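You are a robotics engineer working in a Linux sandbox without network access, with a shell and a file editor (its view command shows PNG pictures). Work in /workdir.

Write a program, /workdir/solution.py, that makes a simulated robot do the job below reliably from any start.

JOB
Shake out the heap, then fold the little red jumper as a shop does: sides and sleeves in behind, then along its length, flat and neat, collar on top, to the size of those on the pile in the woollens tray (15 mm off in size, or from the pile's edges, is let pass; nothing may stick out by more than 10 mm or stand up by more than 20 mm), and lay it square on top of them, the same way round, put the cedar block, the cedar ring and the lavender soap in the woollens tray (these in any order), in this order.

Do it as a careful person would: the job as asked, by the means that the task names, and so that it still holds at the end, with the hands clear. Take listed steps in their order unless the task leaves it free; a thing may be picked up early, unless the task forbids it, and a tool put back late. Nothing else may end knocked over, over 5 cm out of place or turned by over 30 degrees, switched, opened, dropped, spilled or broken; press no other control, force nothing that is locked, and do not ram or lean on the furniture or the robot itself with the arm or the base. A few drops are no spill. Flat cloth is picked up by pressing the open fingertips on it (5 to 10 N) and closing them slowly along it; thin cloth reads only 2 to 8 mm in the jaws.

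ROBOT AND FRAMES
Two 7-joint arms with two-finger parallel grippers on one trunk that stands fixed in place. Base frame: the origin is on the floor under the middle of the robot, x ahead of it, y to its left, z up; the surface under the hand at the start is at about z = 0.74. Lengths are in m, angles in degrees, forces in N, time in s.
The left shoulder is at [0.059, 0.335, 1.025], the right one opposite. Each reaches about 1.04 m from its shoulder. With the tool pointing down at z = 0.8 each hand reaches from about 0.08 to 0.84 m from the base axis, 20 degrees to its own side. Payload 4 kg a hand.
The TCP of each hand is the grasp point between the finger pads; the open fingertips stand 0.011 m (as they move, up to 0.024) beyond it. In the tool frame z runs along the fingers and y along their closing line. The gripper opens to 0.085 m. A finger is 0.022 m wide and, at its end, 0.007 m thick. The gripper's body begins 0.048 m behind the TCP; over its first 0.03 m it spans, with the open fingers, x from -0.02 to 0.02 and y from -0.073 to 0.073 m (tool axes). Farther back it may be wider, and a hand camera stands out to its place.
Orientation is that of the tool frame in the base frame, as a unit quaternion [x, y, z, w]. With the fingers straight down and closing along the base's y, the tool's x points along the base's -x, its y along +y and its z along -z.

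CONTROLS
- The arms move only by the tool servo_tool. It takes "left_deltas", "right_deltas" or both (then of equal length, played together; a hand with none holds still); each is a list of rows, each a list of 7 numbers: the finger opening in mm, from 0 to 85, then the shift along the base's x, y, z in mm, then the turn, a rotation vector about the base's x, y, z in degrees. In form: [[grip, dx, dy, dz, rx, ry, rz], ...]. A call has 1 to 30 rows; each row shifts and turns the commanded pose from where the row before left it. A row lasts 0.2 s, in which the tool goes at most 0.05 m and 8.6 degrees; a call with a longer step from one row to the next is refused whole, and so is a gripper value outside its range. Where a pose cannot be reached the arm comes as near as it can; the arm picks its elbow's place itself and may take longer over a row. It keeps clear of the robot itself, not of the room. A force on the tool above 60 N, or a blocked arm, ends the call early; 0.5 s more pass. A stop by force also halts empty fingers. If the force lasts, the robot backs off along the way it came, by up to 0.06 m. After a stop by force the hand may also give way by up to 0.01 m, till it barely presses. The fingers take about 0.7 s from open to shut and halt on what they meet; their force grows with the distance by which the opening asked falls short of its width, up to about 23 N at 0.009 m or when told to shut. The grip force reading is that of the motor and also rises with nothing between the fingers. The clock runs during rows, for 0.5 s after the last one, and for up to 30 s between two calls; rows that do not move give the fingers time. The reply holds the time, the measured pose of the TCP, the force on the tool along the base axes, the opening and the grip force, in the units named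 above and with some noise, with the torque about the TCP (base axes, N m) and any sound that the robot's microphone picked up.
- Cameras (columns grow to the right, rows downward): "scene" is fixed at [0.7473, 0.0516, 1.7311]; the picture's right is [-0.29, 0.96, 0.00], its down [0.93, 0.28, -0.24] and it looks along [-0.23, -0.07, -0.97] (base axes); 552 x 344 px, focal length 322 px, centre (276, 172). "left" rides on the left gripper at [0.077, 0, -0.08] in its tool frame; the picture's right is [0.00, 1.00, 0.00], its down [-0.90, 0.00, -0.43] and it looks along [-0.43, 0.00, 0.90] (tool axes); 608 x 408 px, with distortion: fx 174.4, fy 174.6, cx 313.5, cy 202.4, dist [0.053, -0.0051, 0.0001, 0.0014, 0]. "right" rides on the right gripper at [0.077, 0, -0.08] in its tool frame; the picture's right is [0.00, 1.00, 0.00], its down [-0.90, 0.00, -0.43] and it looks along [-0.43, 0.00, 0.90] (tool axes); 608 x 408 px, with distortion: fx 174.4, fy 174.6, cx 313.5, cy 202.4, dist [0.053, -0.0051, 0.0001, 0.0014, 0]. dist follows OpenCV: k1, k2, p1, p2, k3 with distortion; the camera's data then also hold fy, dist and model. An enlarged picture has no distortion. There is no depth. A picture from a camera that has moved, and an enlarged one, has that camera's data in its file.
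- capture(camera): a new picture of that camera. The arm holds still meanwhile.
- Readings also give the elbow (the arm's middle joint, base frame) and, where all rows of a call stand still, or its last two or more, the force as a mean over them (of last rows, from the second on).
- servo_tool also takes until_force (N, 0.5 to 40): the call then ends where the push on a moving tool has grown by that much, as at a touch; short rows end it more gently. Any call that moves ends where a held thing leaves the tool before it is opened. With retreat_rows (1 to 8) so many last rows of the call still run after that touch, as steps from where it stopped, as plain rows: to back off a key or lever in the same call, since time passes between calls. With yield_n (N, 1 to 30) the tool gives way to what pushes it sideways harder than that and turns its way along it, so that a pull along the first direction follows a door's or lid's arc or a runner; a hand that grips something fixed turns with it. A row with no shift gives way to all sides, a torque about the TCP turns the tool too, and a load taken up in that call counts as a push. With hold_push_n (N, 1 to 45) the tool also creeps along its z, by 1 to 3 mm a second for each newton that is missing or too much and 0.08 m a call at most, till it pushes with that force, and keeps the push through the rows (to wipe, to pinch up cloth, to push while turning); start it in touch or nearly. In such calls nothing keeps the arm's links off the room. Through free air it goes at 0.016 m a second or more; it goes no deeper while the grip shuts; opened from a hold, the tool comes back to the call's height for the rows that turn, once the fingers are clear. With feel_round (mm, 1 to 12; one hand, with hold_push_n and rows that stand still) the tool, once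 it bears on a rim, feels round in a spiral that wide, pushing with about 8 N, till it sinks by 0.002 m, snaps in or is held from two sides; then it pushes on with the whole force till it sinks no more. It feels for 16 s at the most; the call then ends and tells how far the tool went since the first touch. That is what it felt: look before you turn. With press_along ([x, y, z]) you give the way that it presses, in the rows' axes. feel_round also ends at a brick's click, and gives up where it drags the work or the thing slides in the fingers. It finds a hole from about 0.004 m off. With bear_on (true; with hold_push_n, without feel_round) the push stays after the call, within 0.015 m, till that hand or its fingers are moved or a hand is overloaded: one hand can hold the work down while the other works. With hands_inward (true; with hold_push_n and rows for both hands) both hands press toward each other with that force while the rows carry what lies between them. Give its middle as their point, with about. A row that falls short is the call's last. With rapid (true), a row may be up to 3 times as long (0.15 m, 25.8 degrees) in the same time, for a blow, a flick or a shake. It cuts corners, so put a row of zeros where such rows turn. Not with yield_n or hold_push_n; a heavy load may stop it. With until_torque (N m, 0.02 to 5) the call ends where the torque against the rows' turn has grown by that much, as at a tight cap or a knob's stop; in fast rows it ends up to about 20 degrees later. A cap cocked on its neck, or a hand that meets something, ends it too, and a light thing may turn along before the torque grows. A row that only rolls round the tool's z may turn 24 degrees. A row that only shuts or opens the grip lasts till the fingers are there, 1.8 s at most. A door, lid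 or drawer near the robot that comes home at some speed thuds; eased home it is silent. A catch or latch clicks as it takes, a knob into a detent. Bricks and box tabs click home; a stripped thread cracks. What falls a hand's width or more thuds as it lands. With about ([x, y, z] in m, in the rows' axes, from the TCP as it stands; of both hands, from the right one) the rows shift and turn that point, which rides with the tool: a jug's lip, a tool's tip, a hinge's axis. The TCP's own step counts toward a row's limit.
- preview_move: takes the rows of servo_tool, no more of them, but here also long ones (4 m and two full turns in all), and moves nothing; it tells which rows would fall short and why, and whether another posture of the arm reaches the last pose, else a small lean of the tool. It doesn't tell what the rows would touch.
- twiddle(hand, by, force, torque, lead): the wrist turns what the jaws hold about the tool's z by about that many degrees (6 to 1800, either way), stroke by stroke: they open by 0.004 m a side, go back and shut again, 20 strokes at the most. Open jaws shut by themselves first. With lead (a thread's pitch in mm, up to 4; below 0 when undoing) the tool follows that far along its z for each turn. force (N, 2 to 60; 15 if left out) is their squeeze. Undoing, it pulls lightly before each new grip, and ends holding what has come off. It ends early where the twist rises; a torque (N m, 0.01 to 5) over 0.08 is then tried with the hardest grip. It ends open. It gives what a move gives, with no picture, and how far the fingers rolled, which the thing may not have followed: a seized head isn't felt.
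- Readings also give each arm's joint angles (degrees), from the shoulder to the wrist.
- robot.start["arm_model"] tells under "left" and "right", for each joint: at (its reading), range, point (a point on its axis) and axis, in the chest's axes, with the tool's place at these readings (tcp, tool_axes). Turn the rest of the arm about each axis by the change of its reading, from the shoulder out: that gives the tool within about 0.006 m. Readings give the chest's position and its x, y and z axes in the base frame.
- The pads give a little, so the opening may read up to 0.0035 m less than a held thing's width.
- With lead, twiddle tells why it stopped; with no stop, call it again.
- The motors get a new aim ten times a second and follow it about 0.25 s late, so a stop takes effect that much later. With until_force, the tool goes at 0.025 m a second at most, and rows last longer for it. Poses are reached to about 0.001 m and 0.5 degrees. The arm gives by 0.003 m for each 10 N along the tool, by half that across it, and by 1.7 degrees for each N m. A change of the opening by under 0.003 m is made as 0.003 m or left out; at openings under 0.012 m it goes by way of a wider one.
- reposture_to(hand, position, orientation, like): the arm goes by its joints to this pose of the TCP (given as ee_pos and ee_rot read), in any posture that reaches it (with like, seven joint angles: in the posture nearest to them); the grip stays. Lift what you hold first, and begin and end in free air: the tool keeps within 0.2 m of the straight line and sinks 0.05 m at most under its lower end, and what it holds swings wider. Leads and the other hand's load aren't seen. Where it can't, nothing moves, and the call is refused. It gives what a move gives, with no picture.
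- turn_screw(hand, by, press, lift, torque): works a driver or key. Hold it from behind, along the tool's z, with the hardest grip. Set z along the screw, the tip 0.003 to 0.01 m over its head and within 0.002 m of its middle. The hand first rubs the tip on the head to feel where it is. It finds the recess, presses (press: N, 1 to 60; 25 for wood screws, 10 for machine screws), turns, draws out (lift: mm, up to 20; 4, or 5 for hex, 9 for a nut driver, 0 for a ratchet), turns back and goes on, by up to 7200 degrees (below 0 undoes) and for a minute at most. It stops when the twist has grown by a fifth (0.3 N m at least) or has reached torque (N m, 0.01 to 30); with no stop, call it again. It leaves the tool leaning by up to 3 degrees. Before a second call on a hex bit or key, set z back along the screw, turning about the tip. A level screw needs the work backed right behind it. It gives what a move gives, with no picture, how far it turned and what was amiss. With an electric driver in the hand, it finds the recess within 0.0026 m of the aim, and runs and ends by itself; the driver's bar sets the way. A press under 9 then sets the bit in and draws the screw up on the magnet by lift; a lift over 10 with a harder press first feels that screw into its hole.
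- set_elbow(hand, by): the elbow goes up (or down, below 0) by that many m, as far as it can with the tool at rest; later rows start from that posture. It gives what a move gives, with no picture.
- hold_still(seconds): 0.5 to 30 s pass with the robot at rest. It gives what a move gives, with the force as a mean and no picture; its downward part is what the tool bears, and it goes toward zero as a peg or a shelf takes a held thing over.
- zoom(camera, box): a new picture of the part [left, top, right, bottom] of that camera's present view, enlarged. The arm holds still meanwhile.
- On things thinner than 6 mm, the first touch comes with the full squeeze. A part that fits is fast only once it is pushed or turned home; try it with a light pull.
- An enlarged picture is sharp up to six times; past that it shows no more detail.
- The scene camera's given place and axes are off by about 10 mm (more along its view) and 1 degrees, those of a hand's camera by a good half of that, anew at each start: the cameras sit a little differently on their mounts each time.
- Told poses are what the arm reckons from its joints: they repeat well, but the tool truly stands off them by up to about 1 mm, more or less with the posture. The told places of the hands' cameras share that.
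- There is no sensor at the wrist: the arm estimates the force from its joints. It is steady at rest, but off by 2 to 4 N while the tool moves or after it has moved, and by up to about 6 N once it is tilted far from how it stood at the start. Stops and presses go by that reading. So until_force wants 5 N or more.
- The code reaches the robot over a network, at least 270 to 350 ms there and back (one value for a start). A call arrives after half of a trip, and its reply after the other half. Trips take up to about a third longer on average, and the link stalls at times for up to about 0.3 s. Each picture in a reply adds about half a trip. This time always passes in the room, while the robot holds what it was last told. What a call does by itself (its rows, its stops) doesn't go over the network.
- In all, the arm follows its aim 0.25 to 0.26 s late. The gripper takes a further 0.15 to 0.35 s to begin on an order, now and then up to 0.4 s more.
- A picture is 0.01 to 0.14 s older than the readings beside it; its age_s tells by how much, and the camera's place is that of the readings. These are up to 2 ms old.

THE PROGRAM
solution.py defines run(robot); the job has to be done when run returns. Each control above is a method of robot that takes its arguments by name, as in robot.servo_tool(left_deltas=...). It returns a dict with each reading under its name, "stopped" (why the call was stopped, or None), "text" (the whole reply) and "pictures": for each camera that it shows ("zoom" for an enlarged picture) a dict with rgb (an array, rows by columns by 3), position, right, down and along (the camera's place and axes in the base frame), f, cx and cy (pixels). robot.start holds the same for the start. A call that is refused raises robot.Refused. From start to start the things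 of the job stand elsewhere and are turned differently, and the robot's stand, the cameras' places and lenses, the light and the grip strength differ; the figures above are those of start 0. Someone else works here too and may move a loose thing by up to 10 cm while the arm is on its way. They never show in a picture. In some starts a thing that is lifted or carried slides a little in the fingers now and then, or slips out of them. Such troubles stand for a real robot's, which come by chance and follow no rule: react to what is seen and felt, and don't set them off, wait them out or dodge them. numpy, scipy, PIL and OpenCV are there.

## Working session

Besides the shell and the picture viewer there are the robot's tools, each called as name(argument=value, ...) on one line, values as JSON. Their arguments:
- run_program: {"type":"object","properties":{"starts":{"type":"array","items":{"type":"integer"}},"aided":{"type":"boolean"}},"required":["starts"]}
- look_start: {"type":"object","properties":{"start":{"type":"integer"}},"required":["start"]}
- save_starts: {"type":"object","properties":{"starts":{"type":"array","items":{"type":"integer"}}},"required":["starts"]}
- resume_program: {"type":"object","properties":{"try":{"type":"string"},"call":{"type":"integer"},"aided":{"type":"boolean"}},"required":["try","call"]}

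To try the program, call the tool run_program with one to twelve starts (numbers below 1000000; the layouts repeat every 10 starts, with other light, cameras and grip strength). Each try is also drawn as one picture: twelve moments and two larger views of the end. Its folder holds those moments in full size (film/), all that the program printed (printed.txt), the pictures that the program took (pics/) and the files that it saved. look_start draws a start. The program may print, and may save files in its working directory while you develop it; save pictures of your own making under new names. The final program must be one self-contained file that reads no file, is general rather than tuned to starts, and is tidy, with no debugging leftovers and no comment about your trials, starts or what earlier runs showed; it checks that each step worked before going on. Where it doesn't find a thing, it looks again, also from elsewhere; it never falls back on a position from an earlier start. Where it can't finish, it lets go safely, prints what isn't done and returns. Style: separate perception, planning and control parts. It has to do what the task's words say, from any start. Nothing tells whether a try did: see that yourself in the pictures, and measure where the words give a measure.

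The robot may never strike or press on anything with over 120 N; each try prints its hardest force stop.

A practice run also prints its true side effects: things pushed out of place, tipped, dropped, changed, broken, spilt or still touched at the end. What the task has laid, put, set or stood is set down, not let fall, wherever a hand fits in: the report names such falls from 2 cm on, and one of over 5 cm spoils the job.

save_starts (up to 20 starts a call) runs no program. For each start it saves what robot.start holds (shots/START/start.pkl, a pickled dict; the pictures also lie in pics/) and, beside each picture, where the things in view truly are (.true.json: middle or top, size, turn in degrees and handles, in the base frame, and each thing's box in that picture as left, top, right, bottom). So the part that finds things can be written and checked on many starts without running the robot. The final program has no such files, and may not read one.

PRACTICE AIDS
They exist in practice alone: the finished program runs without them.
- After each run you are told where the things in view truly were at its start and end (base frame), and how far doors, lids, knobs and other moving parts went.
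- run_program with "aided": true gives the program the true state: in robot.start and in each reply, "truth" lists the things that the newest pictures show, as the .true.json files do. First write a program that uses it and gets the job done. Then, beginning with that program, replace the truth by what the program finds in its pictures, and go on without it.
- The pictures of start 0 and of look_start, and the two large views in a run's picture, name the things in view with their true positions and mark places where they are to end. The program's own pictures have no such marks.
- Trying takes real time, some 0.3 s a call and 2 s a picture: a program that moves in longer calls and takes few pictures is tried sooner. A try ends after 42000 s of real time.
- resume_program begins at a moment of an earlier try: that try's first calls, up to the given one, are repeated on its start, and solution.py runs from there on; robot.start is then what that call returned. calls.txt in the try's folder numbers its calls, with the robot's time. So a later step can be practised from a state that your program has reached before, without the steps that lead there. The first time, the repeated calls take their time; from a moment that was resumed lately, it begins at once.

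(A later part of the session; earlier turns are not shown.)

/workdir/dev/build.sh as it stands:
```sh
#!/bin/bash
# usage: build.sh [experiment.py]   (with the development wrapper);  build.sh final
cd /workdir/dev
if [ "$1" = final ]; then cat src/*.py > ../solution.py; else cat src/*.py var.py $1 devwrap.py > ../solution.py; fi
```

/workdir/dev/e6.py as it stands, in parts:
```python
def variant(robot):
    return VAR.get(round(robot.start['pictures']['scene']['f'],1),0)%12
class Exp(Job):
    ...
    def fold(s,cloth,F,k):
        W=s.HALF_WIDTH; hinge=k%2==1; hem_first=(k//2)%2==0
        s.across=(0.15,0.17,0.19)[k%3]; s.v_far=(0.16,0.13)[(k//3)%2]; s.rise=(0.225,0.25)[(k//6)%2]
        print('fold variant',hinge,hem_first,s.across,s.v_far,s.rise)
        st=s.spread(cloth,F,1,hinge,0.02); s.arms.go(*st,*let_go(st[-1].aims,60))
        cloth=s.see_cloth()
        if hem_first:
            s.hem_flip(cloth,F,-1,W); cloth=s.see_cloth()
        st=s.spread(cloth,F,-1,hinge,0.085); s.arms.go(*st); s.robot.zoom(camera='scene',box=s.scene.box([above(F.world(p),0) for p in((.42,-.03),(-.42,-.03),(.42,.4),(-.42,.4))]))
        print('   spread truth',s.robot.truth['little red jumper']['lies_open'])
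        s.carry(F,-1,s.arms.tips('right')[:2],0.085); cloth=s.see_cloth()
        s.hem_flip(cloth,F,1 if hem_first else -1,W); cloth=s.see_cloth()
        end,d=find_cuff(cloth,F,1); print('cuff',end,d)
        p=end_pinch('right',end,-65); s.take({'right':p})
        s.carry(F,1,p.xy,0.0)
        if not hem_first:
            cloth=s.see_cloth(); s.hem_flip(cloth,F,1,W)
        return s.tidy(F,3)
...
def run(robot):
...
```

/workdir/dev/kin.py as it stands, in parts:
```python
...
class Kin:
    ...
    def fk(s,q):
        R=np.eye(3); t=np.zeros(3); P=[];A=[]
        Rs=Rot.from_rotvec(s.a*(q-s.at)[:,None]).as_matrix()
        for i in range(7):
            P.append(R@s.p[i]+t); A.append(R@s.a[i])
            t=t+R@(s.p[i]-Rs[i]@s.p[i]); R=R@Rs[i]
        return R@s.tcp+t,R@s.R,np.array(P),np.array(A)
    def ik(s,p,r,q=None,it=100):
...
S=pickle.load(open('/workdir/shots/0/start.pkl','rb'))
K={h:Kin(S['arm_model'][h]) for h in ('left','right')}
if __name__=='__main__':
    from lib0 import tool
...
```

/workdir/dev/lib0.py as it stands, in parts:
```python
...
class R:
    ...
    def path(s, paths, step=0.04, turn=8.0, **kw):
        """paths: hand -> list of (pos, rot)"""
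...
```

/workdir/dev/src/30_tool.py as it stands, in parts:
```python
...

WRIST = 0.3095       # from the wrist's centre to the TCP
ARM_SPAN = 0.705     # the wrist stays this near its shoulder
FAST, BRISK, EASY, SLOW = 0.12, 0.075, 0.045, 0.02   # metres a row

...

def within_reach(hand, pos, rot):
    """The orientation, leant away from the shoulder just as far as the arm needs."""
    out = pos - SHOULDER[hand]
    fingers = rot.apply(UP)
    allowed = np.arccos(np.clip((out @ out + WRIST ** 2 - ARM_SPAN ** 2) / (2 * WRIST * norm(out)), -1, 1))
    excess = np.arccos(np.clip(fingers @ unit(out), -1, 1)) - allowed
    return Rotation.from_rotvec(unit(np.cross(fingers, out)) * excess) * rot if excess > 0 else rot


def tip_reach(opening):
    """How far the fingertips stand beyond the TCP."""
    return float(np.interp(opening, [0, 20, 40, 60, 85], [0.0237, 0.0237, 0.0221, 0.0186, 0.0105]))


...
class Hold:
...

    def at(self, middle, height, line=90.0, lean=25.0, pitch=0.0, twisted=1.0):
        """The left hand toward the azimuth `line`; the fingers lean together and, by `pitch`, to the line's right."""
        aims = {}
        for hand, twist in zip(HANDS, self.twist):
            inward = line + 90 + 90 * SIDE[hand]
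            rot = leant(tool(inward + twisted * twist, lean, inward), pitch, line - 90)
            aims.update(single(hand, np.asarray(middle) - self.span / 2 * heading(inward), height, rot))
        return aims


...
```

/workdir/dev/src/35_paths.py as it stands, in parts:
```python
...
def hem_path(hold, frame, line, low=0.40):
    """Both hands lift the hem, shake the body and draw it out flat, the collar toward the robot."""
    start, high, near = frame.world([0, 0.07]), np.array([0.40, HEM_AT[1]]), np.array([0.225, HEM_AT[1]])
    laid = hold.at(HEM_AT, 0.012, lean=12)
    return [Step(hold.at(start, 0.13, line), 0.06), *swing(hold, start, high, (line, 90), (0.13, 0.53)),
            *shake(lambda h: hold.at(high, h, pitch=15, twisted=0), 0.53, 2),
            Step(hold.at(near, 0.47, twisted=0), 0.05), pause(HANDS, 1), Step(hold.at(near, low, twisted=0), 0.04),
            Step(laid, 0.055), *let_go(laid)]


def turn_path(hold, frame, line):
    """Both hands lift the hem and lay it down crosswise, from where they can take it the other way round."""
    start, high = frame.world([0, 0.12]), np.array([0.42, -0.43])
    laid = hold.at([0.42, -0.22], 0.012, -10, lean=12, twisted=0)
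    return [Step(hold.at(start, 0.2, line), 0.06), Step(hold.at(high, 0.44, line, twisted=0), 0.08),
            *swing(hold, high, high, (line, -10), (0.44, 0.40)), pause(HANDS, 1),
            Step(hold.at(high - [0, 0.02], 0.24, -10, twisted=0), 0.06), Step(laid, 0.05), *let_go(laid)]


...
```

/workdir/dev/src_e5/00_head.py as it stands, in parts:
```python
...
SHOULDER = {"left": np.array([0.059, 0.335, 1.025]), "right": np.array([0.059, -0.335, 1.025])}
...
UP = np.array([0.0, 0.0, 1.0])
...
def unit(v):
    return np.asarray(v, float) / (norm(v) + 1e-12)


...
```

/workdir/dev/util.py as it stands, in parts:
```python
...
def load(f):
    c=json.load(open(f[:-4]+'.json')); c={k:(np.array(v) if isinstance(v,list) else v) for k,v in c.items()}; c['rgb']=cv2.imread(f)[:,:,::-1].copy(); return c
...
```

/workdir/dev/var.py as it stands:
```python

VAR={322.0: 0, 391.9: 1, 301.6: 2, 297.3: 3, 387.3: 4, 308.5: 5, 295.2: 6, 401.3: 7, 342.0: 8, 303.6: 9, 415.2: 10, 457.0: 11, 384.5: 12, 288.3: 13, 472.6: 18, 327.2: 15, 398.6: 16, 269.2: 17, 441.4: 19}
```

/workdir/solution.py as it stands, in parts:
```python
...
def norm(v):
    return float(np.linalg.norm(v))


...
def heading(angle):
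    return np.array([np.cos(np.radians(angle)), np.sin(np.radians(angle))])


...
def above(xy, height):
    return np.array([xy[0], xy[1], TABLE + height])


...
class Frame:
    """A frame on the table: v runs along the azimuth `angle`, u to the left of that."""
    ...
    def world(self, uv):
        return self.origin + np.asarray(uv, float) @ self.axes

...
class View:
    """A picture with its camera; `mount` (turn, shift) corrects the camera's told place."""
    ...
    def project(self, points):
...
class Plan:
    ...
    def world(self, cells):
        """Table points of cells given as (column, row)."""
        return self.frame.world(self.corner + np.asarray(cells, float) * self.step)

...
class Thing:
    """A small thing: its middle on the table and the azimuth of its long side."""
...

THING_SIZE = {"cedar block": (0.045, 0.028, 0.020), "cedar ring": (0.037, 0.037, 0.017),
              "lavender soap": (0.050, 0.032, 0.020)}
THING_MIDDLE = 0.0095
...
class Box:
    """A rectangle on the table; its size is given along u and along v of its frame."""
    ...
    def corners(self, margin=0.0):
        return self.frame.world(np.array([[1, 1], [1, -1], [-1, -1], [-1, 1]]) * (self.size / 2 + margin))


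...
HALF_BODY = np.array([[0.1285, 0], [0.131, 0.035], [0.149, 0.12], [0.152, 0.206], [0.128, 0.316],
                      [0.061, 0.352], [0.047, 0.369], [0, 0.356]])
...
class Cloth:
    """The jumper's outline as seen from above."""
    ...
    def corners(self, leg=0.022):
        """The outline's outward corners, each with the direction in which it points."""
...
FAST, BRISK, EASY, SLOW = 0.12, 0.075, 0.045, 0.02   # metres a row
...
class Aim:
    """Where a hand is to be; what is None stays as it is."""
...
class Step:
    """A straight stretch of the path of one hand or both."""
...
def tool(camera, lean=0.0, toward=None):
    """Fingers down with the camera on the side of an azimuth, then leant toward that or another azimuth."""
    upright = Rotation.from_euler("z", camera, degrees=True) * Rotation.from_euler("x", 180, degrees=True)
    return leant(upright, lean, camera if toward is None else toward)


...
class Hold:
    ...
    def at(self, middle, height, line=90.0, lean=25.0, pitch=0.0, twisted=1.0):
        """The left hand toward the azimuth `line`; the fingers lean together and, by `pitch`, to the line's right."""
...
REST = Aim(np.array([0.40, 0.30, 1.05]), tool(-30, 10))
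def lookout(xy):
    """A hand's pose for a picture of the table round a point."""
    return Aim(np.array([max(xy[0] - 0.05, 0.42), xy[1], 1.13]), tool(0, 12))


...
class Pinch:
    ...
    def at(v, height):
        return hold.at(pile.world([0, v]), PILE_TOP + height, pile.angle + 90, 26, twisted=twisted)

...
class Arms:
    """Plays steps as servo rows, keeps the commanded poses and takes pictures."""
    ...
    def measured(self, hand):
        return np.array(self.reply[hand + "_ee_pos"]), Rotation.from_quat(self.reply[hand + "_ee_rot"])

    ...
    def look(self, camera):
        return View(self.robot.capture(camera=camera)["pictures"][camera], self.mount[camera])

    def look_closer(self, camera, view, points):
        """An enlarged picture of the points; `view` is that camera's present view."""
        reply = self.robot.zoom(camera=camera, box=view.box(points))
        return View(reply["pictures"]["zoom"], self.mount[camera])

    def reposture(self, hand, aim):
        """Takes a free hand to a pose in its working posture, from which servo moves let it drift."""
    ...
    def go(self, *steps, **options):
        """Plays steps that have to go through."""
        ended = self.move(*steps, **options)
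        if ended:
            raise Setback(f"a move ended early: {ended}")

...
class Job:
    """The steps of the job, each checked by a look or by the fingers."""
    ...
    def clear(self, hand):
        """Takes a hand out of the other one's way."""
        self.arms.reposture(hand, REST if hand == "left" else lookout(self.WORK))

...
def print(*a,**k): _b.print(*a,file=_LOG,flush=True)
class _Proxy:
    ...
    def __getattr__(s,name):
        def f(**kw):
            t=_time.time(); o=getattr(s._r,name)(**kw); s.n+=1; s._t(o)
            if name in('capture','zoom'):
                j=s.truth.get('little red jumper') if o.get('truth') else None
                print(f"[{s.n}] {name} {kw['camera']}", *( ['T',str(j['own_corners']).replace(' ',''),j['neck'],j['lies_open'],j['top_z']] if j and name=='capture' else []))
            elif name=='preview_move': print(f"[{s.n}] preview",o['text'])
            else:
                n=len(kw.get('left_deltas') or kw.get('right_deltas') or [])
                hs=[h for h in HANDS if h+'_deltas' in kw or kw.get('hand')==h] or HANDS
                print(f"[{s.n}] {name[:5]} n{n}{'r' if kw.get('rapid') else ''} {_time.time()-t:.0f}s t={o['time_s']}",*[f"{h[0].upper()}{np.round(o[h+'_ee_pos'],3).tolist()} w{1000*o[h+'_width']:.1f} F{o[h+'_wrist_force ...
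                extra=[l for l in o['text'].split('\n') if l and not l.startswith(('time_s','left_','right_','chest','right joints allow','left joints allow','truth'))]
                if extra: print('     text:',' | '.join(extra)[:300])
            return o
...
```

```bash
cd /workdir/dev; cat > dry.py <<'E'
# ---- dry run: synthetic cloth pictures, hands kept above the real heap
import inspect as _ins
_rng=np.random.default_rng(0); _n={}
def _body(r,l):
    """outline with sleeves: 't' trailing, 'n' natural, 'f' folded"""
    def half(m):
        if m=='f': return np.array([[0,0],[.09,0],[.09,.1],[.11,.22],[.09,.28],[.088,.338],[.061,.352],[.047,.369],[0,.356]])
        sl={'t':[[.20,.25],[.19,.42],[.15,.42],[.15,.33]],'n':[[.37,.13],[.39,.17]]}[m]
        return np.vstack([[[0,0]],HALF_BODY[:4],sl,HALF_BODY[4:]])
    return np.vstack([half(r),half(l)[::-1]*[-1,1]])
def _see(s,around=Job.WORK,closer=True):
    a=s.arms; fr=_ins.stack()[1]; who=fr.function; i=_n[who]=_n.get(who,-1)+1; R=lambda m:_rng.uniform(-m,m)
    if norm(a.aim["left"].pos - REST.pos) > 0.01: a.go(Step({"left": REST}, FAST))
    s.clear('left'); a.reposture('right',lookout(around))
    p,r=a.measured('right'); cam=dict(a.robot.start['pictures']['right']); cam.update(position=p+r.apply([.077,0,-.08]),right=r.apply([0,1,0]),down=r.apply([-.903,0,-.43]),along=r.apply([-.43,0,.903]))
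    far=Frame(np.array([.685+R(.005),-.40+R(.005)]),180+R(2))
    if who=='grab_heap': P=np.array([.46,-.32])+0.08*heading(np.arange(0,360,30)).T
    elif who=='draw_out':
        e=(-.66+R(.1),-.9)[min(i,1)]; x=.46+R(.06); P=np.array([[.44,-.18],[.48,-.18],[.52,-.5],[x+.02,e],[x-.02,e],[.4,-.5]])
    elif who=='find_the_hem':
        TH=np.array([[0,0],[.1285,0],[.14,.1],[.25,.18],[.38,.18],[.38,.21],[0,.206]]); P=Frame(np.array([.34+R(.03),-.52+R(.04)]),R(20)).world(np.vstack([TH,TH[::-1]*[-1,1]]))
    elif who=='move_by_hem':
        P=(far if fr.frame.f_locals['collarward']==180 else Frame(np.array([.42,-.208]),-100+R(4))).world(_body('t','t'))
    elif who=='fold': P=far.world(_body('n','t'))
    elif who=='tidy': P=far.world(_body('f','f')*[[1,1],[.85,1]][min(i,1)])
    elif who=='finish': P=far.world(np.array([[1,0],[1,1],[-1,1],[-1,0]])*[.088,.18]+[0,0 if fr.frame.f_locals['V1'] else .185])
    im=np.full_like(cam['rgb'],150); v=View(cam); P=np.vstack([np.linspace(a_,b,10) for a_,b in zip(P,np.roll(P,-1,0))])
    cv2.fillPoly(im,[np.clip(v.project([above(x,.004) for x in P]),-3000,3000).round().astype(np.int32)],(120,40,20))
    cam['rgb']=im; print('see',who,i); return Cloth(View(cam))
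def seam_scores(view,frame):
    _n['seam']=_n.get('seam',0)+1; return [0.03 if _n['seam']==1 else 0,0]
Exp.see_cloth=_see; Exp.peek=lambda s,F:None; Exp.inspect=lambda s:None
Arms.holds=lambda s,h:True
_tips_at=tips_at
def _high(xy,height,rot,opening=0): return _tips_at(xy,max(height,DRY),rot,opening)
DRY=0.115
_fth=Exp.find_the_hem; _pt=Exp.put_things
def _fth2(s):
    global tips_at,_rng; _rng=np.random.default_rng(variant(s.robot)); tips_at=_high; return _fth(s)
def _pt2(s):
    global tips_at; tips_at=_tips_at; r=_pt(s)
    a=s.arms; a.go(Step({'left':Aim(np.r_[s.tray.frame.world([0.06,-0.07]),1.05],tool(0),85)},BRISK)); v=a.look('left'); a.look_closer('left',v,[above(p,0.02) for p in s.tray.corners(0.01)])
    return r
Exp.find_the_hem=_fth2; Exp.put_things=_pt2
E
cat > mock.py <<'E'
import sys,os,pickle,numpy as np,cv2,importlib.util
sys.path.insert(0,'/workdir/dev')
from kin import Kin
from scipy.spatial.transform import Rotation as Rot
class Mock:
    class Refused(Exception): pass
    def __init__(s,n=0):
        s.start=pickle.load(open(f'/workdir/shots/{n}/start.pkl','rb'))
        s.K={h:Kin(s.start['arm_model'][h]) for h in('left','right')}; s.q={h:s.K[h].at.copy() for h in s.K}; s.g={h:85 for h in s.K}; s.t=0; s.awake=0
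    def pose(s,h): x,R,_,_=s.K[h].fk(s.q[h]); return x,Rot.from_matrix(R)
    def out(s,**k):
        o={'stopped':None,'text':'','time_s':round(s.t,1),'pictures':{}}
        for h in s.K:
            p,r=s.pose(h); o.update({h+'_ee_pos':p.round(4).tolist(),h+'_ee_rot':r.as_quat().tolist(),h+'_width':max(s.g[h]+(10 if 12<s.g[h]<39 else 0),5)/1000,h+'_wrist_force':[0,0,0],h+'_joint angles':np.degrees(s.q[h]).round().tolist()})
        o.update(k); return o
    def reposture_to(s,hand,position,orientation,like=None):
        q=L=np.radians(like)
        for _ in range(8): q,e=s.K[hand].ik(np.array(position),Rot.from_quat(orientation),q+0.3*(L-q))
        s.q[hand]=q; assert e<2e-3,e; s.t+=3; return s.out()
    def hold_still(s,seconds): s.t+=seconds; return s.out()
    def servo_tool(s,rapid=False,**kw):
        held=min(s.g.values())==0
        for h in s.K:
            rows=kw.get(h+'_deltas')
            if not rows: continue
            assert len(rows)<=30; p,r=s.pose(h); n=len(rows)
            for w in rows:
                k=3 if rapid else 1
                assert np.linalg.norm(w[1:4])<=50*k and np.linalg.norm(w[4:])<=8.6*k and 0<=w[0]<=85,w
                p=p+np.array(w[1:4])/1000; r=Rot.from_rotvec(w[4:],degrees=True)*r; s.g[h]=w[0]
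                s.q[h],e=s.K[h].ik(p,r,s.q[h])
                if e>3e-3: print('unreach',h,p.round(3),round(e,3),np.degrees(s.q[h]).round())
        s.t+=0.85+0.2*n
        if held or min(s.g.values())==0: s.awake+=0.85+0.2*n
        return s.out()
    def cam(s,c):
        cam=dict(s.start['pictures'][c])
        if c!='scene':
            p,r=s.pose(c); cam.update(position=p+r.apply([.077,0,-.08]),right=r.apply([0,1,0]),down=r.apply([-.903,0,-.43]),along=r.apply([-.43,0,.903]))
        cam['rgb']=np.full_like(cam['rgb'],150); return cam
    def truth(s): return [{'name':'little red jumper','own_corners':[],'neck':0,'lies_open':1,'top_z':.75}]
    def capture(s,camera): s.t+=.5; return s.out(pictures={camera:s.cam(camera)},truth=s.truth())
    def zoom(s,camera,box): s.t+=.5; return s.out(pictures={'zoom':s.cam('scene')},truth=s.truth())
if __name__=='__main__':
    os.chdir('/tmp'); sp=importlib.util.spec_from_file_location('sol','/workdir/solution.py'); sol=importlib.util.module_from_spec(sp); sys.modules['sol']=sol; sp.loader.exec_module(sol)
    sol.find_tray=lambda v:sol.Box(sol.Frame(np.array([.42,.05]),2),np.array([.27,.29]))
    sol.find_pile=lambda v,t:sol.Box(sol.Frame(np.array([.44,.02]),2),np.array([.171,.176]))
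    TH={'cedar block':([.666,.179],30),'cedar ring':([.747,-.148],0),'lavender soap':([.717,-.227],100)}
    sol.find_things=lambda v,**k:[sol.Thing(n,np.array(xy),a,v.project(sol.above(xy,.0095))[0],v) for n,(xy,a) in TH.items()]
    sol.calibrate=lambda s:{}
    pk,sd=sol.Job.pick,sol.Job.set_down
    def pick(s,h,t): s.cur=t.name; return pk(s,h,t)
    def set_down(s,p,f): TH[s.cur]=(p.xy,65); return sd(s,p,f)
    sol.Job.pick,sol.Job.set_down=pick,set_down
    m=Mock(int(sys.argv[1]) if len(sys.argv)>1 else 0); sol.run(m); print('awake',m.awake,'t',m.t)
    if len(sys.argv)<3: print(open('log.txt').read())
E
./build.sh "e6.py dry.py"; python3 mock.py 0 | cut -c1-210
```

```text
unreach right [ 0.4   -0.543  1.23 ] 0.007 [-77.  40. -88.  48.  19. 117.  91.]
unreach right [ 0.397 -0.522  1.297] 0.103 [-64.  32. -61.  29.   4. 117.  99.]
unreach right [ 0.394 -0.522  1.297] 0.012 [-78.  29. -69.  42.  -1. 117. 106.]
unreach right [ 0.394 -0.522  1.297] 0.012 [-78.  29. -71.  42.  -0. 117. 106.]
unreach right [ 0.394 -0.522  1.297] 0.011 [-79.  30. -72.  42.   1. 117. 105.]
unreach right [ 0.394 -0.522  1.297] 0.011 [-79.  30. -73.  42.   1. 117. 105.]
unreach right [ 0.394 -0.522  1.297] 0.011 [-79.  30. -73.  42.   1. 117. 105.]
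unreach right [ 0.352 -0.522  1.282] 0.016 [-87.  28. -77.  49.   1. 117. 106.]
unreach right [ 0.31  -0.522  1.267] 0.024 [-96.  27. -81.  55.   1. 117. 108.]
unreach right [ 0.267 -0.522  1.251] 0.033 [-104.   26.  -84.   61.    2.  117.  111.]
unreach right [ 0.225 -0.522  1.236] 0.043 [-113.   24.  -85.   67.    2.  117.  117.]
unreach right [ 0.225 -0.522  1.236] 0.043 [-113.   24.  -85.   67.    2.  117.  117.]
unreach right [ 0.252 -0.536  1.255] 0.032 [-109.   24.  -84.   61.    2.  117.  115.]
unreach right [ 0.252 -0.536  1.278] 0.07 [-105.   24.  -82.   54.    2.  117.  113.]
unreach right [ 0.252 -0.536  1.32 ] 0.127 [-100.   25.  -82.   41.    2.  117.  109.]
unreach right [ 0.252 -0.536  1.363] 0.274 [-82.  26. -79.   8.  11. 117. 104.]
awake 36.25 t 187.55000000000007
variant 0
low 0.4 lift 0
[1] repos n0 0s t=3 R[0.44,-0.33,1.08] w85.0 F[0,0,0] q[-53,29,-83,88,29,88,-31]
[2] repos n0 0s t=6 L[0.44,0.33,1.08] w85.0 F[0,0,0] q[-29,12,-36,89,7,81,-8]
[3] servo n4r 0s t=7.7 L[0.58,0.08,1.12] w85.0 F[0,0,0] q[13,35,-36,51,26,92,-40]
[4] capture left T [] 0 1 0.75
[5] servo n5r 0s t=10.0 L[0.62,0.1,1.0] w85.0 F[0,0,0] q[-8,51,-60,58,30,81,52]
[6] capture left T [] 0 1 0.75
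[7] servo n5r 0s t=12.3 L[0.62,0.05,0.93] w85.0 F[0,0,0] q[16,42,-26,73,31,59,-49]
[8] capture left T [] 0 1 0.75
[9] servo n5r 0s t=14.7 L[0.6,0.0,0.98] w85.0 F[0,0,0] q[32,39,-6,65,14,65,-132]
[10] capture left T [] 0 1 0.75
[11] servo n6r 0s t=17.2 L[0.42,0.38,1.1] w85.0 F[0,0,0] q[-27,8,-22,89,3,84,5]
[12] servo n4r 0s t=18.9 R[0.58,-0.08,1.12] w85.0 F[0,0,0] q[5,41,-62,50,45,98,-48]
[13] capture right T [] 0 1 0.75
[14] servo n5r 0s t=21.2 R[0.62,-0.1,1.0] w85.0 F[0,0,0] q[-11,61,-83,58,51,89,42]
[15] capture right T [] 0 1 0.75
[16] servo n5r 0s t=23.6 R[0.62,-0.05,0.93] w85.0 F[0,0,0] q[5,50,-55,72,54,69,-62]
[17] capture right T [] 0 1 0.75
[18] servo n5r 0s t=26.0 R[0.6,-0.0,0.98] w85.0 F[0,0,0] q[17,44,-39,65,39,71,-146]
[19] capture right T [] 0 1 0.75
[20] servo n6r 0s t=28.5 R[0.42,-0.38,1.1] w85.0 F[0,0,0] q[-64,27,-87,88,27,91,-22]
[21] servo n5r 0s t=30.4 L[0.37,0.02,1.12] w85.0 F[0,0,0] q[19,21,-40,71,14,92,-57]
[22] capture left T [] 0 1 0.75
Box(frame=Frame(origin=array([0.44, 0.02]), angle=2), size=array([0.171, 0.176])) Box(frame=Frame(origin=array([0.42, 0.05]), angle=2), size=array([0.27, 0.29])) {'left': array([0., 0., 0., 0., 0., 0.]), 'right
[23] repos n0 0s t=33.9 L[0.4,0.3,1.05] w85.0 F[0,0,0] q[-40,0,-40,107,-6,65,32]
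[24] servo n5r 0s t=35.7 R[0.617,-0.098,1.106] w85.0 F[0,0,0] q[-4,43,-69,56,47,88,-24]
[25] capture right T [] 0 1 0.75
[26] servo n3r 0s t=37.7 R[0.671,-0.235,0.956] w85.0 F[0,0,0] q[-21,50,-64,74,52,69,-33]
[27] capture right T [] 0 1 0.75
[28] servo n4r 0s t=39.8 R[0.711,-0.228,0.796] w70.0 F[0,0,0] q[-17,57,-45,93,85,31,-65]
[29] servo n4 0s t=41.5 R[0.711,-0.228,0.766] w70.0 F[0,0,0] q[-16,60,-42,94,90,29,-70]
[30] servo n1 0s t=42.5 R[0.711,-0.228,0.766] w48.0 F[0,0,0] q[-16,60,-42,94,90,29,-70]
[31] servo n4 0s t=44.2 R[0.711,-0.228,0.876] w48.0 F[0,0,0] q[-21,51,-52,90,72,39,-52]
[32] servo n11 0s t=47.2 R[0.624,-0.058,0.788] w48.0 F[0,0,0] q[19,57,-35,85,75,57,-114]
[33] servo n5 0s t=49.1 R[0.624,-0.058,0.765] w48.0 F[0,0,0] q[20,59,-34,85,77,56,-117]
[34] servo n1 0s t=50.1 R[0.624,-0.058,0.765] w64.0 F[0,0,0] q[20,59,-34,85,77,56,-117]
[35] servo n7 0s t=52.4 R[0.606,-0.049,0.926] w64.0 F[0,0,0] q[18,46,-42,81,64,68,-102]
[36] servo n3r 0s t=53.8 R[0.617,-0.098,1.106] w85.0 F[0,0,0] q[-4,42,-67,56,45,87,-24]
[37] capture right T [] 0 1 0.75
[38] repos n0 0s t=57.3 R[0.43,-0.4,1.13] w85.0 F[0,0,0] q[-83,24,-101,91,27,82,-17]
see grab_heap 0
[39] servo n4r 0s t=59.0 R[0.46,-0.32,0.879] w85.0 F[0,0,0] q[-33,34,-50,108,32,53,-93]
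[40] servo n1 0s t=60.0 R[0.46,-0.32,0.879] w85.0 F[0,0,0] q[-33,34,-50,108,32,53,-93]
[41] servo n1 0s t=61.0 R[0.46,-0.32,0.879] w5.0 F[0,0,0] q[-33,34,-50,108,32,53,-93]
[42] servo n30r 0s t=67.9 R[0.46,-0.192,0.881] w70.0 F[0,0,0] q[2,43,-48,96,46,76,-156]
[43] servo n6 0s t=69.9 R[0.46,-0.192,1.011] w70.0 F[0,0,0] q[0,33,-52,84,38,92,-146]
[44] repos n0 0s t=72.9 R[0.42,-0.5,1.13] w70.0 F[0,0,0] q[-90,32,-101,87,34,86,-8]
see draw_out 0
strand End(xy=array([ 0.459, -0.199]), angle=90.2094968315308, width=np.float64(0.04952160751745612)) End(xy=array([ 0.485, -0.62 ]), angle=-79.59878519358858, width=np.float64(0.059434377116968175)) 0.42182919
[45] servo n6r 0s t=75.0 R[0.485,-0.62,0.87] w70.0 F[0,0,0] q[-62,48,-50,86,39,65,-75]
[46] servo n8 0s t=77.4 R[0.485,-0.62,0.879] w5.0 F[0,0,0] q[-62,47,-50,85,38,66,-75]
[47] servo n30r 0s t=84.3 R[0.46,-0.192,0.881] w70.0 F[0,0,0] q[-1,46,-55,96,50,80,-160]
[48] servo n6 0s t=86.3 R[0.46,-0.192,1.011] w70.0 F[0,0,0] q[-3,37,-60,84,42,95,-150]
[49] repos n0 0s t=89.3 R[0.42,-0.5,1.13] w70.0 F[0,0,0] q[-90,32,-101,87,34,86,-8]
see draw_out 1
strand End(xy=array([ 0.459, -0.199]), angle=90.2094968315308, width=np.float64(0.04952160751745612)) End(xy=array([ 0.501, -0.88 ]), angle=-83.86017123693946, width=np.float64(0.047035432730538396)) 0.68274026
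[50] servo n8r 0s t=91.8 L[0.46,-0.195,0.873] w70.0 F[0,0,0] q[28,57,-48,66,35,59,19] R[0.501,-0.879,0.871] w70.0 F[0,0,0] q[-64,77,-84,32,81,96,127]
[51] servo n8 0s t=94.2 L[0.46,-0.193,0.881] w5.0 F[0,0,0] q[27,56,-48,66,35,60,20] R[0.501,-0.879,0.879] w5.0 F[0,0,0] q[-63,76,-84,32,81,96,128]
[52] servo n29r 0s t=100.9 L[0.549,-0.15,0.881] w50.0 F[0,0,0] q[25,61,-48,52,37,70,30] R[0.546,-0.858,0.88] w50.0 F[0,0,0] q[-65,77,-89,33,76,91,119]
[53] servo n4 0s t=102.5 L[0.549,-0.15,1.01] w50.0 F[0,0,0] q[29,56,-49,34,34,89,35] R[0.546,-0.858,1.01] w50.0 F[0,0,0] q[-64,67,-91,30,75,95,119]
[54] servo n4r 0s t=104.2 L[0.4,0.3,1.05] w50.0 F[0,0,0] q[-54,0,-54,107,-5,65,32]
[55] repos n0 0s t=107.2 L[0.4,0.3,1.05] w50.0 F[0,0,0] q[-40,0,-40,107,-6,65,32]
[56] repos n0 0s t=110.2 R[0.42,-0.5,1.13] w50.0 F[0,0,0] q[-90,32,-101,87,34,86,-8]
see find_the_hem 0
hem (Frame(origin=array([ 0.363, -0.516]), angle=-9.407335872206929), 0.2569557354876517)
[57] servo n10r 0s t=113.0 L[0.395,-0.397,0.88] w40.0 F[0,0,0] q[46,70,-52,36,34,61,29] R[0.356,-0.633,0.879] w40.0 F[0,0,0] q[-91,76,-100,97,65,94,71]
[58] servo n7 0s t=115.3 L[0.395,-0.396,0.881] w5.0 F[0,0,0] q[46,70,-52,36,34,61,29] R[0.356,-0.633,0.88] w5.0 F[0,0,0] q[-91,75,-100,97,65,95,71]
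[59] servo n22r 0s t=120.5 L[0.225,-0.277,1.236] w5.0 F[0,0,0] q[55,36,-53,34,30,92,4] R[0.252,-0.536,1.233] w5.0 F[0,0,0] q[-113,24,-85,67,2,117,117]
     SHORT {'left': (array([ 0.225, -0.277,  1.236]), 0.0), 'right': (array([ 0.225, -0.523,  1.236]), 5.7)}
SETBACK Traceback (most recent call last):
  File "/workdir/solution.py", line 1290, in run
    cloth,F=job.lay_face_down(job.find_the_hem(),2)
            ~~~~~~~~~~~~~~~~~^^^^^^^^^^^^^^^^^^^^^^
  File "/workdir/solution.py", line 1106, in lay_face_down
    cloth, hem = self.move_by_hem(self.hem_path, hem, line, 180)
                 ~~~~~~~~~~~~~~~~^^^^^^^^^^^^^^^^^^^^^^^^^^^^^^^
  File "/workdir/solution.py", line 1094, in move_by_hem
    self.arms.go(*path(replace(hold, span=HEM_WIDTH - 0.032), frame, line))
    ~~~~~~~~~~~~^^^^^^^^^^^^^^^^^^^^^^^^^^^^^^^^^^^^^^^^^^^^^^^^^^^^^^^^^^^
  File "/workdir/solution.py", line 886, in go
    raise Setback(f"a move ended early: {ended}")
sol.Setback: a move ended early: fell short

[60] servo n8 0s t=123.0 L[0.225,-0.277,1.366] w60.0 F[0,0,0] q[51,28,-55,33,30,82,4] R[0.371,-0.621,1.478] w60.0 F[0,0,0] q[-82,26,-79,8,11,117,104]
     SHORT {'left': (array([ 0.225, -0.277,  1.366]), 0.0), 'right': (array([ 0.252, -0.536,  1.363]), 38.3)}
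[61] repos n0 0s t=126.0 R[0.43,-0.4,1.13] w60.0 F[0,0,0] q[-83,24,-101,91,27,82,-17]
[62] servo n8r 0s t=128.4 L[0.62,0.022,1.106] w85.0 F[0,0,0] q[14,40,-38,46,27,85,-12]
[63] capture left T [] 0 1 0.75
things [('cedar block', array([0.666, 0.179]), 30), ('cedar ring', array([ 0.747, -0.148]), 0), ('lavender soap', array([ 0.63, -0.06]), 65)]
[64] servo n4r 0s t=130.6 L[0.621,0.19,0.956] w85.0 F[0,0,0] q[-7,35,-35,84,26,54,-19]
[65] capture left T [] 0 1 0.75
[66] servo n5r 0s t=132.9 L[0.663,0.185,0.796] w65.0 F[0,0,0] q[-26,62,-52,88,36,30,32]
[67] servo n4 0s t=134.6 L[0.663,0.185,0.766] w65.0 F[0,0,0] q[-25,64,-49,89,38,27,32]
[68] servo n1 0s t=135.7 L[0.663,0.185,0.766] w43.0 F[0,0,0] q[-25,64,-49,89,38,27,32]
[69] servo n4 0s t=137.3 L[0.662,0.185,0.876] w43.0 F[0,0,0] q[-28,56,-57,86,32,39,33]
[70] servo n13 0s t=140.8 L[0.34,0.149,0.794] w43.0 F[0,0,0] q[-29,46,-48,137,44,4,37]
[71] servo n5 0s t=142.6 L[0.34,0.149,0.771] w43.0 F[0,0,0] q[-23,47,-40,138,45,-2,38]
[72] servo n1 0s t=143.7 L[0.34,0.149,0.771] w59.0 F[0,0,0] q[-23,47,-40,138,45,-2,38]
[73] servo n7 0s t=145.9 L[0.34,0.169,0.926] w59.0 F[0,0,0] q[-57,42,-89,129,27,36,42]
[74] servo n6r 0s t=148.0 L[0.565,-0.119,1.106] w85.0 F[0,0,0] q[30,46,-41,34,32,89,-11]
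[75] capture left T [] 0 1 0.75
things [('cedar ring', array([ 0.747, -0.148]), 0), ('lavender soap', array([ 0.63, -0.06]), 65)]
[76] servo n3r 0s t=149.9 L[0.592,-0.034,0.956] w85.0 F[0,0,0] q[15,45,-40,68,33,62,-20]
[77] capture left T [] 0 1 0.75
[78] servo n4r 0s t=152.1 L[0.624,-0.057,0.796] w70.0 F[0,0,0] q[29,51,-14,88,53,19,-58]
[79] servo n4 0s t=153.7 L[0.624,-0.057,0.766] w70.0 F[0,0,0] q[32,53,-9,88,55,15,-61]
[80] servo n1 0s t=154.8 L[0.624,-0.057,0.766] w48.0 F[0,0,0] q[32,53,-9,88,55,15,-61]
[81] servo n4 0s t=156.4 L[0.624,-0.057,0.876] w48.0 F[0,0,0] q[24,45,-23,85,48,30,-49]
[82] servo n13 0s t=159.9 L[0.492,0.154,0.793] w48.0 F[0,0,0] q[-36,67,-68,109,53,37,37]
[83] servo n5 0s t=161.7 L[0.492,0.154,0.77] w48.0 F[0,0,0] q[-35,68,-65,109,55,34,37]
[84] servo n1 0s t=162.8 L[0.492,0.154,0.77] w64.0 F[0,0,0] q[-35,68,-65,109,55,34,37]
[85] servo n7 0s t=165.0 L[0.491,0.174,0.926] w64.0 F[0,0,0] q[-43,58,-84,103,39,54,42]
[86] servo n4r 0s t=166.7 L[0.635,0.163,1.106] w85.0 F[0,0,0] q[-8,37,-53,57,34,83,-18]
[87] capture left T [] 0 1 0.75
things [('cedar ring', array([ 0.747, -0.148]), 0)]
[88] servo n5r 0s t=169.0 L[0.706,-0.119,0.956] w85.0 F[0,0,0] q[23,62,-48,36,47,69,-15]
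[89] capture left T [] 0 1 0.75
[90] servo n4r 0s t=171.2 L[0.741,-0.144,0.797] w57.0 F[0,0,0] q[22,72,-42,46,54,44,-24]
[91] servo n4 0s t=172.8 L[0.741,-0.144,0.767] w57.0 F[0,0,0] q[22,75,-41,46,55,42,-25]
[92] servo n1 0s t=173.9 L[0.741,-0.144,0.767] w35.0 F[0,0,0] q[22,75,-41,46,55,42,-25]
[93] servo n4 0s t=175.5 L[0.741,-0.144,0.877] w35.0 F[0,0,0] q[22,68,-45,42,51,52,-20]
[94] servo n16 0s t=179.6 L[0.416,0.152,0.794] w35.0 F[0,0,0] q[-38,62,-67,123,62,28,24]
[95] servo n5 0s t=181.4 L[0.416,0.152,0.772] w35.0 F[0,0,0] q[-36,63,-63,124,66,25,22]
[96] servo n1 0s t=182.5 L[0.416,0.152,0.772] w51.0 F[0,0,0] q[-36,63,-63,124,66,25,22]
[97] servo n7 0s t=184.7 L[0.415,0.172,0.928] w51.0 F[0,0,0] q[-50,56,-90,116,42,49,34]
[98] servo n5r 0s t=186.6 L[0.348,0.108,1.05] w85.0 F[0,0,0] q[-12,17,-63,96,16,77,-55]
[99] capture left T [] 0 1 0.75
[100] zoom left
left over []
real 1
```

```bash
cd /workdir/dev; python3 -c "
from kin import *
k=K['right']; print(np.linalg.norm(k.p[5]-k.p[3]),np.linalg.norm(k.p[3]-k.p[1]),np.degrees(k.rng).round())"
python3 - <<'E'
s=open('src/30_tool.py').read()
a=s.index('def within_reach'); b=s.index('def tip_reach')
s=s[:a]+'''def within_reach(hand, pos, rot):
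    """The orientation, leant away from the shoulder just as far as the arm's span and its wrist need."""
    out, fingers = pos - SHOULDER[hand], rot.apply(UP)
    angles = np.linspace(0, np.arccos(np.clip(fingers @ unit(out), -1, 1)), 200)
    ahead = norm(out) * np.cos(angles) - WRIST
    span = np.hypot(ahead, norm(out) * np.sin(angles))
    slant = np.arccos(np.clip((FOREARM ** 2 + span ** 2 - UPPER_ARM ** 2) / (2 * FOREARM * span), -1, 1))
    easy = (span < ARM_SPAN) & (np.arccos(ahead / span) - slant < np.radians(WRIST_BEND))
    excess = angles[-1] - angles[easy].max(initial=0)
    return Rotation.from_rotvec(unit(np.cross(fingers, out)) * excess) * rot


'''+s[b:]
s=s.replace('''WRIST = 0.3095       # from the wrist's centre to the TCP
ARM_SPAN = 0.705     # the wrist stays this near its shoulder
''','''UPPER_ARM, FOREARM = 0.421, 0.314
WRIST = 0.3095       # from the wrist's centre to the TCP
ARM_SPAN = 0.705     # the wrist stays this near its shoulder
WRIST_BEND = 94      # and is bent no more than this
''')
s=s.replace("def at(self, middle, height, line=90.0, lean=25.0,","def at(self, middle, height, line=90.0, lean=12.0,")
open('src/30_tool.py','w').write(s)
s=open('src/35_paths.py').read()
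s=s.replace(", lean=12)",")").replace(", lean=12,",",")
open('src/35_paths.py','w').write(s)
E
./build.sh "e6.py dry.py"; python3 mock.py 0 | cut -c1-190 | grep -v -e capture -e repos | sed -n '1,3p;/see find_the_hem/,/things/p'
```

```text
0.3143967079980323 0.42083922108092536 [[-175.  175.]
 [-126.  126.]
 [-175.  175.]
 [   2.  145.]
 [-175.  175.]
 [-117.  117.]
 [-175.  175.]]
awake 125.50000000000003 t 367.05000000000007
variant 0
low 0.4 lift 0
see find_the_hem 0
hem (Frame(origin=array([ 0.363, -0.516]), angle=-9.407335872206929), 0.2569557354876517)
[57] servo n10r 0s t=113.0 L[0.395,-0.397,0.88] w40.0 F[0,0,0] q[46,70,-52,36,34,61,29] R[0.356,-0.633,0.879] w40.0 F[0,0,0] q[-91,76,-100,97,65,94,71]
[58] servo n7 0s t=115.3 L[0.395,-0.396,0.881] w5.0 F[0,0,0] q[46,70,-52,36,34,61,29] R[0.356,-0.633,0.88] w5.0 F[0,0,0] q[-91,75,-100,97,65,95,71]
[59] servo n21r 0s t=120.3 L[0.224,-0.277,1.236] w5.0 F[0,0,0] q[57,35,-50,36,32,91,3] R[0.217,-0.511,1.235] w5.0 F[0,0,0] q[-116,47,-154,89,41,116,69]
[60] servo n20r 0s t=125.2 L[0.664,-0.276,1.012] w38.0 F[0,0,0] q[31,62,-48,34,42,54,32] R[0.672,-0.517,1.01] w38.0 F[0,0,0] q[-37,66,-89,34,64,105,88]
[61] servo n6r 0s t=127.2 L[0.4,0.3,1.05] w38.0 F[0,0,0] q[-54,0,-54,107,-5,65,32]
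see move_by_hem 0
hem (Frame(origin=array([ 0.683, -0.405]), angle=-182.00955381302114), 0.25665784616878556)
body Frame(origin=array([ 0.686, -0.405]), angle=np.float64(-181.59668959810173)) 0.005941176470588283 [0.03, 0] [0.1966517290025154, 0.19864541008651032]
[64] servo n9r 0s t=135.9 L[0.668,-0.281,0.879] w40.0 F[0,0,0] q[31,71,-42,36,34,47,11] R[0.666,-0.521,0.879] w40.0 F[0,0,0] q[-42,74,-82,47,63,94,82]
[65] servo n7 0s t=138.2 L[0.668,-0.28,0.881] w5.0 F[0,0,0] q[30,70,-42,36,34,46,11] R[0.666,-0.521,0.88] w5.0 F[0,0,0] q[-42,74,-82,47,63,94,82]
[66] servo n29r 0s t=144.8 L[0.53,-0.234,0.88] w38.0 F[0,0,0] q[33,68,-57,39,48,75,124] R[0.304,-0.2,0.88] w38.0 F[0,0,0] q[-126,-8,-155,138,10,26,-49]
[67] servo n4 0s t=146.5 L[0.53,-0.234,1.01] w38.0 F[0,0,0] q[33,59,-60,35,46,81,125] R[0.304,-0.2,1.01] w38.0 F[0,0,0] q[-122,8,-157,121,14,58,-52]
[68] servo n8r 0s t=148.9 L[0.4,0.3,1.05] w38.0 F[0,0,0] q[-44,0,-44,107,-5,65,32]
see move_by_hem 1
hem (Frame(origin=array([ 0.419, -0.209]), angle=-101.17791478250605), 0.25534388576975947)
[71] servo n10r 0s t=157.8 L[0.304,-0.198,0.879] w40.0 F[0,0,0] q[50,48,-39,77,41,64,-85] R[0.53,-0.243,0.879] w40.0 F[0,0,0] q[-26,76,-96,82,67,101,109]
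[72] servo n7 0s t=160.0 L[0.303,-0.198,0.88] w5.0 F[0,0,0] q[50,48,-39,77,41,64,-85] R[0.53,-0.243,0.88] w5.0 F[0,0,0] q[-26,76,-96,82,67,102,109]
[73] servo n22r 0s t=165.2 L[0.224,-0.277,1.237] w5.0 F[0,0,0] q[54,37,-61,36,41,93,0] R[0.217,-0.511,1.235] w5.0 F[0,0,0] q[-117,47,-153,89,40,115,70]
[74] servo n20r 0s t=170.1 L[0.664,-0.276,1.012] w38.0 F[0,0,0] q[30,64,-58,34,53,56,29] R[0.672,-0.517,1.01] w38.0 F[0,0,0] q[-37,65,-87,34,62,105,88]
[75] servo n6r 0s t=172.2 L[0.4,0.3,1.05] w38.0 F[0,0,0] q[-80,12,-92,106,10,65,15]
see move_by_hem 2
hem (Frame(origin=array([ 0.689, -0.394]), angle=-178.9890029476696), 0.25503970279154575)
body Frame(origin=array([ 0.691, -0.395]), angle=np.float64(-179.14066756005386)) 0.0050000000000000044 [0, 0] [0.1992015960856832, 0.19733175625607552]
fold variant False True 0.15 0.16 0.225
cuff 1 End(xy=array([ 0.289, -0.571]), angle=-179.1686488458684, width=np.float64(0.04529995847245337)) 0.1992015960856832 False
[78] servo n11r 0s t=181.2 R[0.289,-0.571,0.87] w70.0 F[0,0,0] q[-78,24,-41,121,23,42,-157]
[79] servo n8 0s t=183.7 R[0.289,-0.571,0.879] w5.0 F[0,0,0] q[-79,23,-41,121,22,44,-156]
[80] servo n20r 0s t=188.5 R[0.538,-0.759,1.009] w60.0 F[0,0,0] q[-55,58,-59,34,48,101,-38]
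see fold 0
flip -1 0.035 0.129 0.088
[82] servo n6r 0s t=193.6 R[0.654,-0.275,0.878] w42.0 F[0,0,0] q[-17,58,-56,65,46,78,-32]
[83] servo n7 0s t=195.8 R[0.654,-0.275,0.879] w5.0 F[0,0,0] q[-17,58,-56,65,46,78,-32]
[84] servo n12 0s t=199.1 R[0.655,-0.336,1.009] w34.0 F[0,0,0] q[-20,52,-59,50,42,95,-20]
see fold 1
cuff -1 End(xy=array([ 0.28 , -0.227]), angle=179.2122659188022, width=np.float64(0.046887426717268296)) 0.20348695131071656 False
[86] servo n11r 0s t=205.1 R[0.28,-0.227,0.87] w70.0 F[0,0,0] q[-29,64,-107,135,60,82,71]
[87] servo n8 0s t=207.6 R[0.28,-0.227,0.879] w5.0 F[0,0,0] q[-29,63,-108,134,59,83,72]
[88] servo n9r 0s t=210.2 R[0.524,-0.051,0.879] w5.0 F[0,0,0] q[0,58,-67,79,54,77,-2]
[89] zoom scene
   spread truth 1
[90] servo n14 0s t=214.4 R[0.534,-0.547,0.879] w5.0 F[0,0,0] q[-59,62,-76,84,60,81,47]
[91] servo n16 0s t=218.4 R[0.606,-0.396,1.009] w44.0 F[0,0,0] q[-35,50,-70,63,47,93,0]
see fold 2
flip 1 0.035 0.136 0.088
[93] servo n6r 0s t=223.5 R[0.658,-0.522,0.878] w42.0 F[0,0,0] q[-38,63,-58,55,50,83,-6]
[94] servo n7 0s t=225.7 R[0.658,-0.522,0.879] w5.0 F[0,0,0] q[-38,63,-58,55,50,83,-6]
[95] servo n12 0s t=229.0 R[0.657,-0.447,1.009] w34.0 F[0,0,0] q[-29,54,-61,46,46,97,-9]
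see fold 3
cuff End(xy=array([ 0.533, -0.765]), angle=-67.89547731942648, width=np.float64(0.052635050224581585)) 0.2194517645894669
[97] servo n7r 0s t=234.2 R[0.533,-0.765,0.87] w70.0 F[0,0,0] q[-59,62,-48,51,42,81,-45]
[98] servo n8 0s t=236.7 R[0.533,-0.765,0.879] w5.0 F[0,0,0] q[-59,61,-48,51,42,82,-45]
[99] servo n14r 0s t=240.3 R[0.529,-0.247,0.879] w5.0 F[0,0,0] q[-20,43,-50,94,37,61,-105]
[100] servo n16 0s t=244.4 R[0.606,-0.396,1.009] w44.0 F[0,0,0] q[-33,47,-63,63,41,90,-41]
see tidy 0
strip Frame(origin=array([ 0.685, -0.397]), angle=np.float64(-179.90534063420134))
[[ 94  93  93  94  93  93  93  93  91  93  93  95  97  97 100 102 102 105 105 108 109 109 104 104 100  97  93  91  88  88  89  88]
 [ 88  90  90  91  90  90  90  91  91  90  93  96  96  97 100 103 103 105 108 108 111 111 108 104 101  99  96  93  92  92  93  93]]
flip -1 0.21500000000000002 0.111 0.08399999999999999
[102] servo n5r 0s t=249.2 R[0.47,-0.299,0.877] w40.0 F[0,0,0] q[-35,41,-61,106,42,59,-44]
[103] servo n7 0s t=251.5 R[0.47,-0.299,0.879] w5.0 F[0,0,0] q[-35,41,-61,106,42,59,-44]
[104] servo n12 0s t=254.7 R[0.47,-0.328,1.009] w34.0 F[0,0,0] q[-45,32,-71,93,31,77,-31]
see tidy 1
strip Frame(origin=array([ 0.685, -0.396]), angle=np.float64(-180.99586274042122))
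[[79 78 78 78 77 78 79 77 77 78 78 81 83 83 86 86 88 88 91 91 94 95 90 87 85 82 80 78 78 77 77 77]
 [78 78 79 77 77 77 78 78 78 79 79 82 82 83 86 86 88 90 93 93 94 95 91 89 87 84 79 79 79 77 77 77]]
ends [0. 0.] [0.345 0.346] 0.363
[106] servo n9r 0s t=260.4 L[0.665,-0.318,0.879] w40.0 F[0,0,0] q[38,69,-33,38,42,39,-17] R[0.672,-0.472,0.88] w40.0 F[0,0,0] q[-42,78,-88,44,56,95,84]
[107] servo n7 0s t=262.6 L[0.664,-0.318,0.88] w5.0 F[0,0,0] q[38,69,-33,39,42,39,-17] R[0.672,-0.472,0.881] w5.0 F[0,0,0] q[-42,78,-88,43,56,95,84]
[108] servo n22 0s t=267.9 L[0.349,-0.313,1.012] w38.0 F[0,0,0] q[37,53,-62,58,42,64,50] R[0.346,-0.467,1.011] w38.0 F[0,0,0] q[-88,64,-109,100,36,93,66]
[109] servo n6r 0s t=269.9 L[0.4,0.3,1.05] w38.0 F[0,0,0] q[-67,1,-67,106,-4,65,32]
see finish 0
[[105 107 109 109 108 110 110 112]
 [ 72  71  73  71  70  68  68  66]]
packet [0.185 0.179] [0.368 0.363] 0.184
[112] servo n9r 0s t=278.6 L[0.338,-0.334,0.877] w56.0 F[0,0,0] q[43,59,-48,64,39,49,6] R[0.341,-0.484,0.877] w56.0 F[0,0,0] q[-88,82,-106,111,55,90,61]
[113] servo n8 0s t=281.0 L[0.338,-0.332,0.881] w5.0 F[0,0,0] q[42,58,-48,64,39,49,6] R[0.341,-0.486,0.881] w5.0 F[0,0,0] q[-88,81,-106,111,55,90,61]
[114] servo n18 0s t=285.4 L[0.337,0.094,1.032] w5.0 F[0,0,0] q[-50,29,-97,113,13,52,36] R[0.343,-0.061,1.032] w5.0 F[0,0,0] q[-34,45,-104,109,37,61,17]
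[115] zoom scene
[116] servo n19 0s t=290.6 L[0.511,0.1,1.011] w40.0 F[0,0,0] q[-28,43,-73,88,22,61,44] R[0.516,-0.055,1.011] w40.0 F[0,0,0] q[-22,56,-89,83,43,71,34]
[117] servo n5r 0s t=292.4 R[0.44,-0.35,1.05] w40.0 F[0,0,0] q[-54,26,-75,93,25,81,-24]
[118] servo n5r 0s t=294.3 L[0.478,0.071,0.889] w60.0 F[0,0,0] q[14,37,-29,90,20,58,-50]
[119] servo n1 0s t=295.4 L[0.478,0.071,0.879] w60.0 F[0,0,0] q[14,38,-28,91,20,57,-51]
[120] servo n1 0s t=296.4 L[0.478,0.071,0.894] w60.0 F[0,0,0] q[14,37,-29,90,20,59,-50]
[121] servo n2r 0s t=297.7 L[0.482,-0.029,0.889] w60.0 F[0,0,0] q[26,44,-28,76,21,65,-57]
[122] servo n1 0s t=298.7 L[0.481,-0.029,0.879] w60.0 F[0,0,0] q[26,45,-27,77,21,64,-58]
[123] servo n1 0s t=299.8 L[0.481,-0.028,0.894] w60.0 F[0,0,0] q[26,44,-28,76,21,66,-57]
[124] servo n2r 0s t=301.0 L[0.39,0.018,0.889] w60.0 F[0,0,0] q[24,33,-30,98,19,54,-63]
[125] servo n1 0s t=302.1 L[0.39,0.018,0.879] w60.0 F[0,0,0] q[24,34,-29,99,20,53,-63]
[126] servo n1 0s t=303.1 L[0.39,0.018,0.894] w60.0 F[0,0,0] q[23,33,-30,97,19,55,-62]
[128] servo n5r 0s t=308.0 L[0.619,0.022,1.106] w85.0 F[0,0,0] q[15,40,-37,46,26,85,-12]
things [('cedar block', array([0.666, 0.179]), 30), ('cedar ring', array([ 0.747, -0.148]), 0), ('lavender soap', array([ 0.63, -0.06]), 65)]
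```

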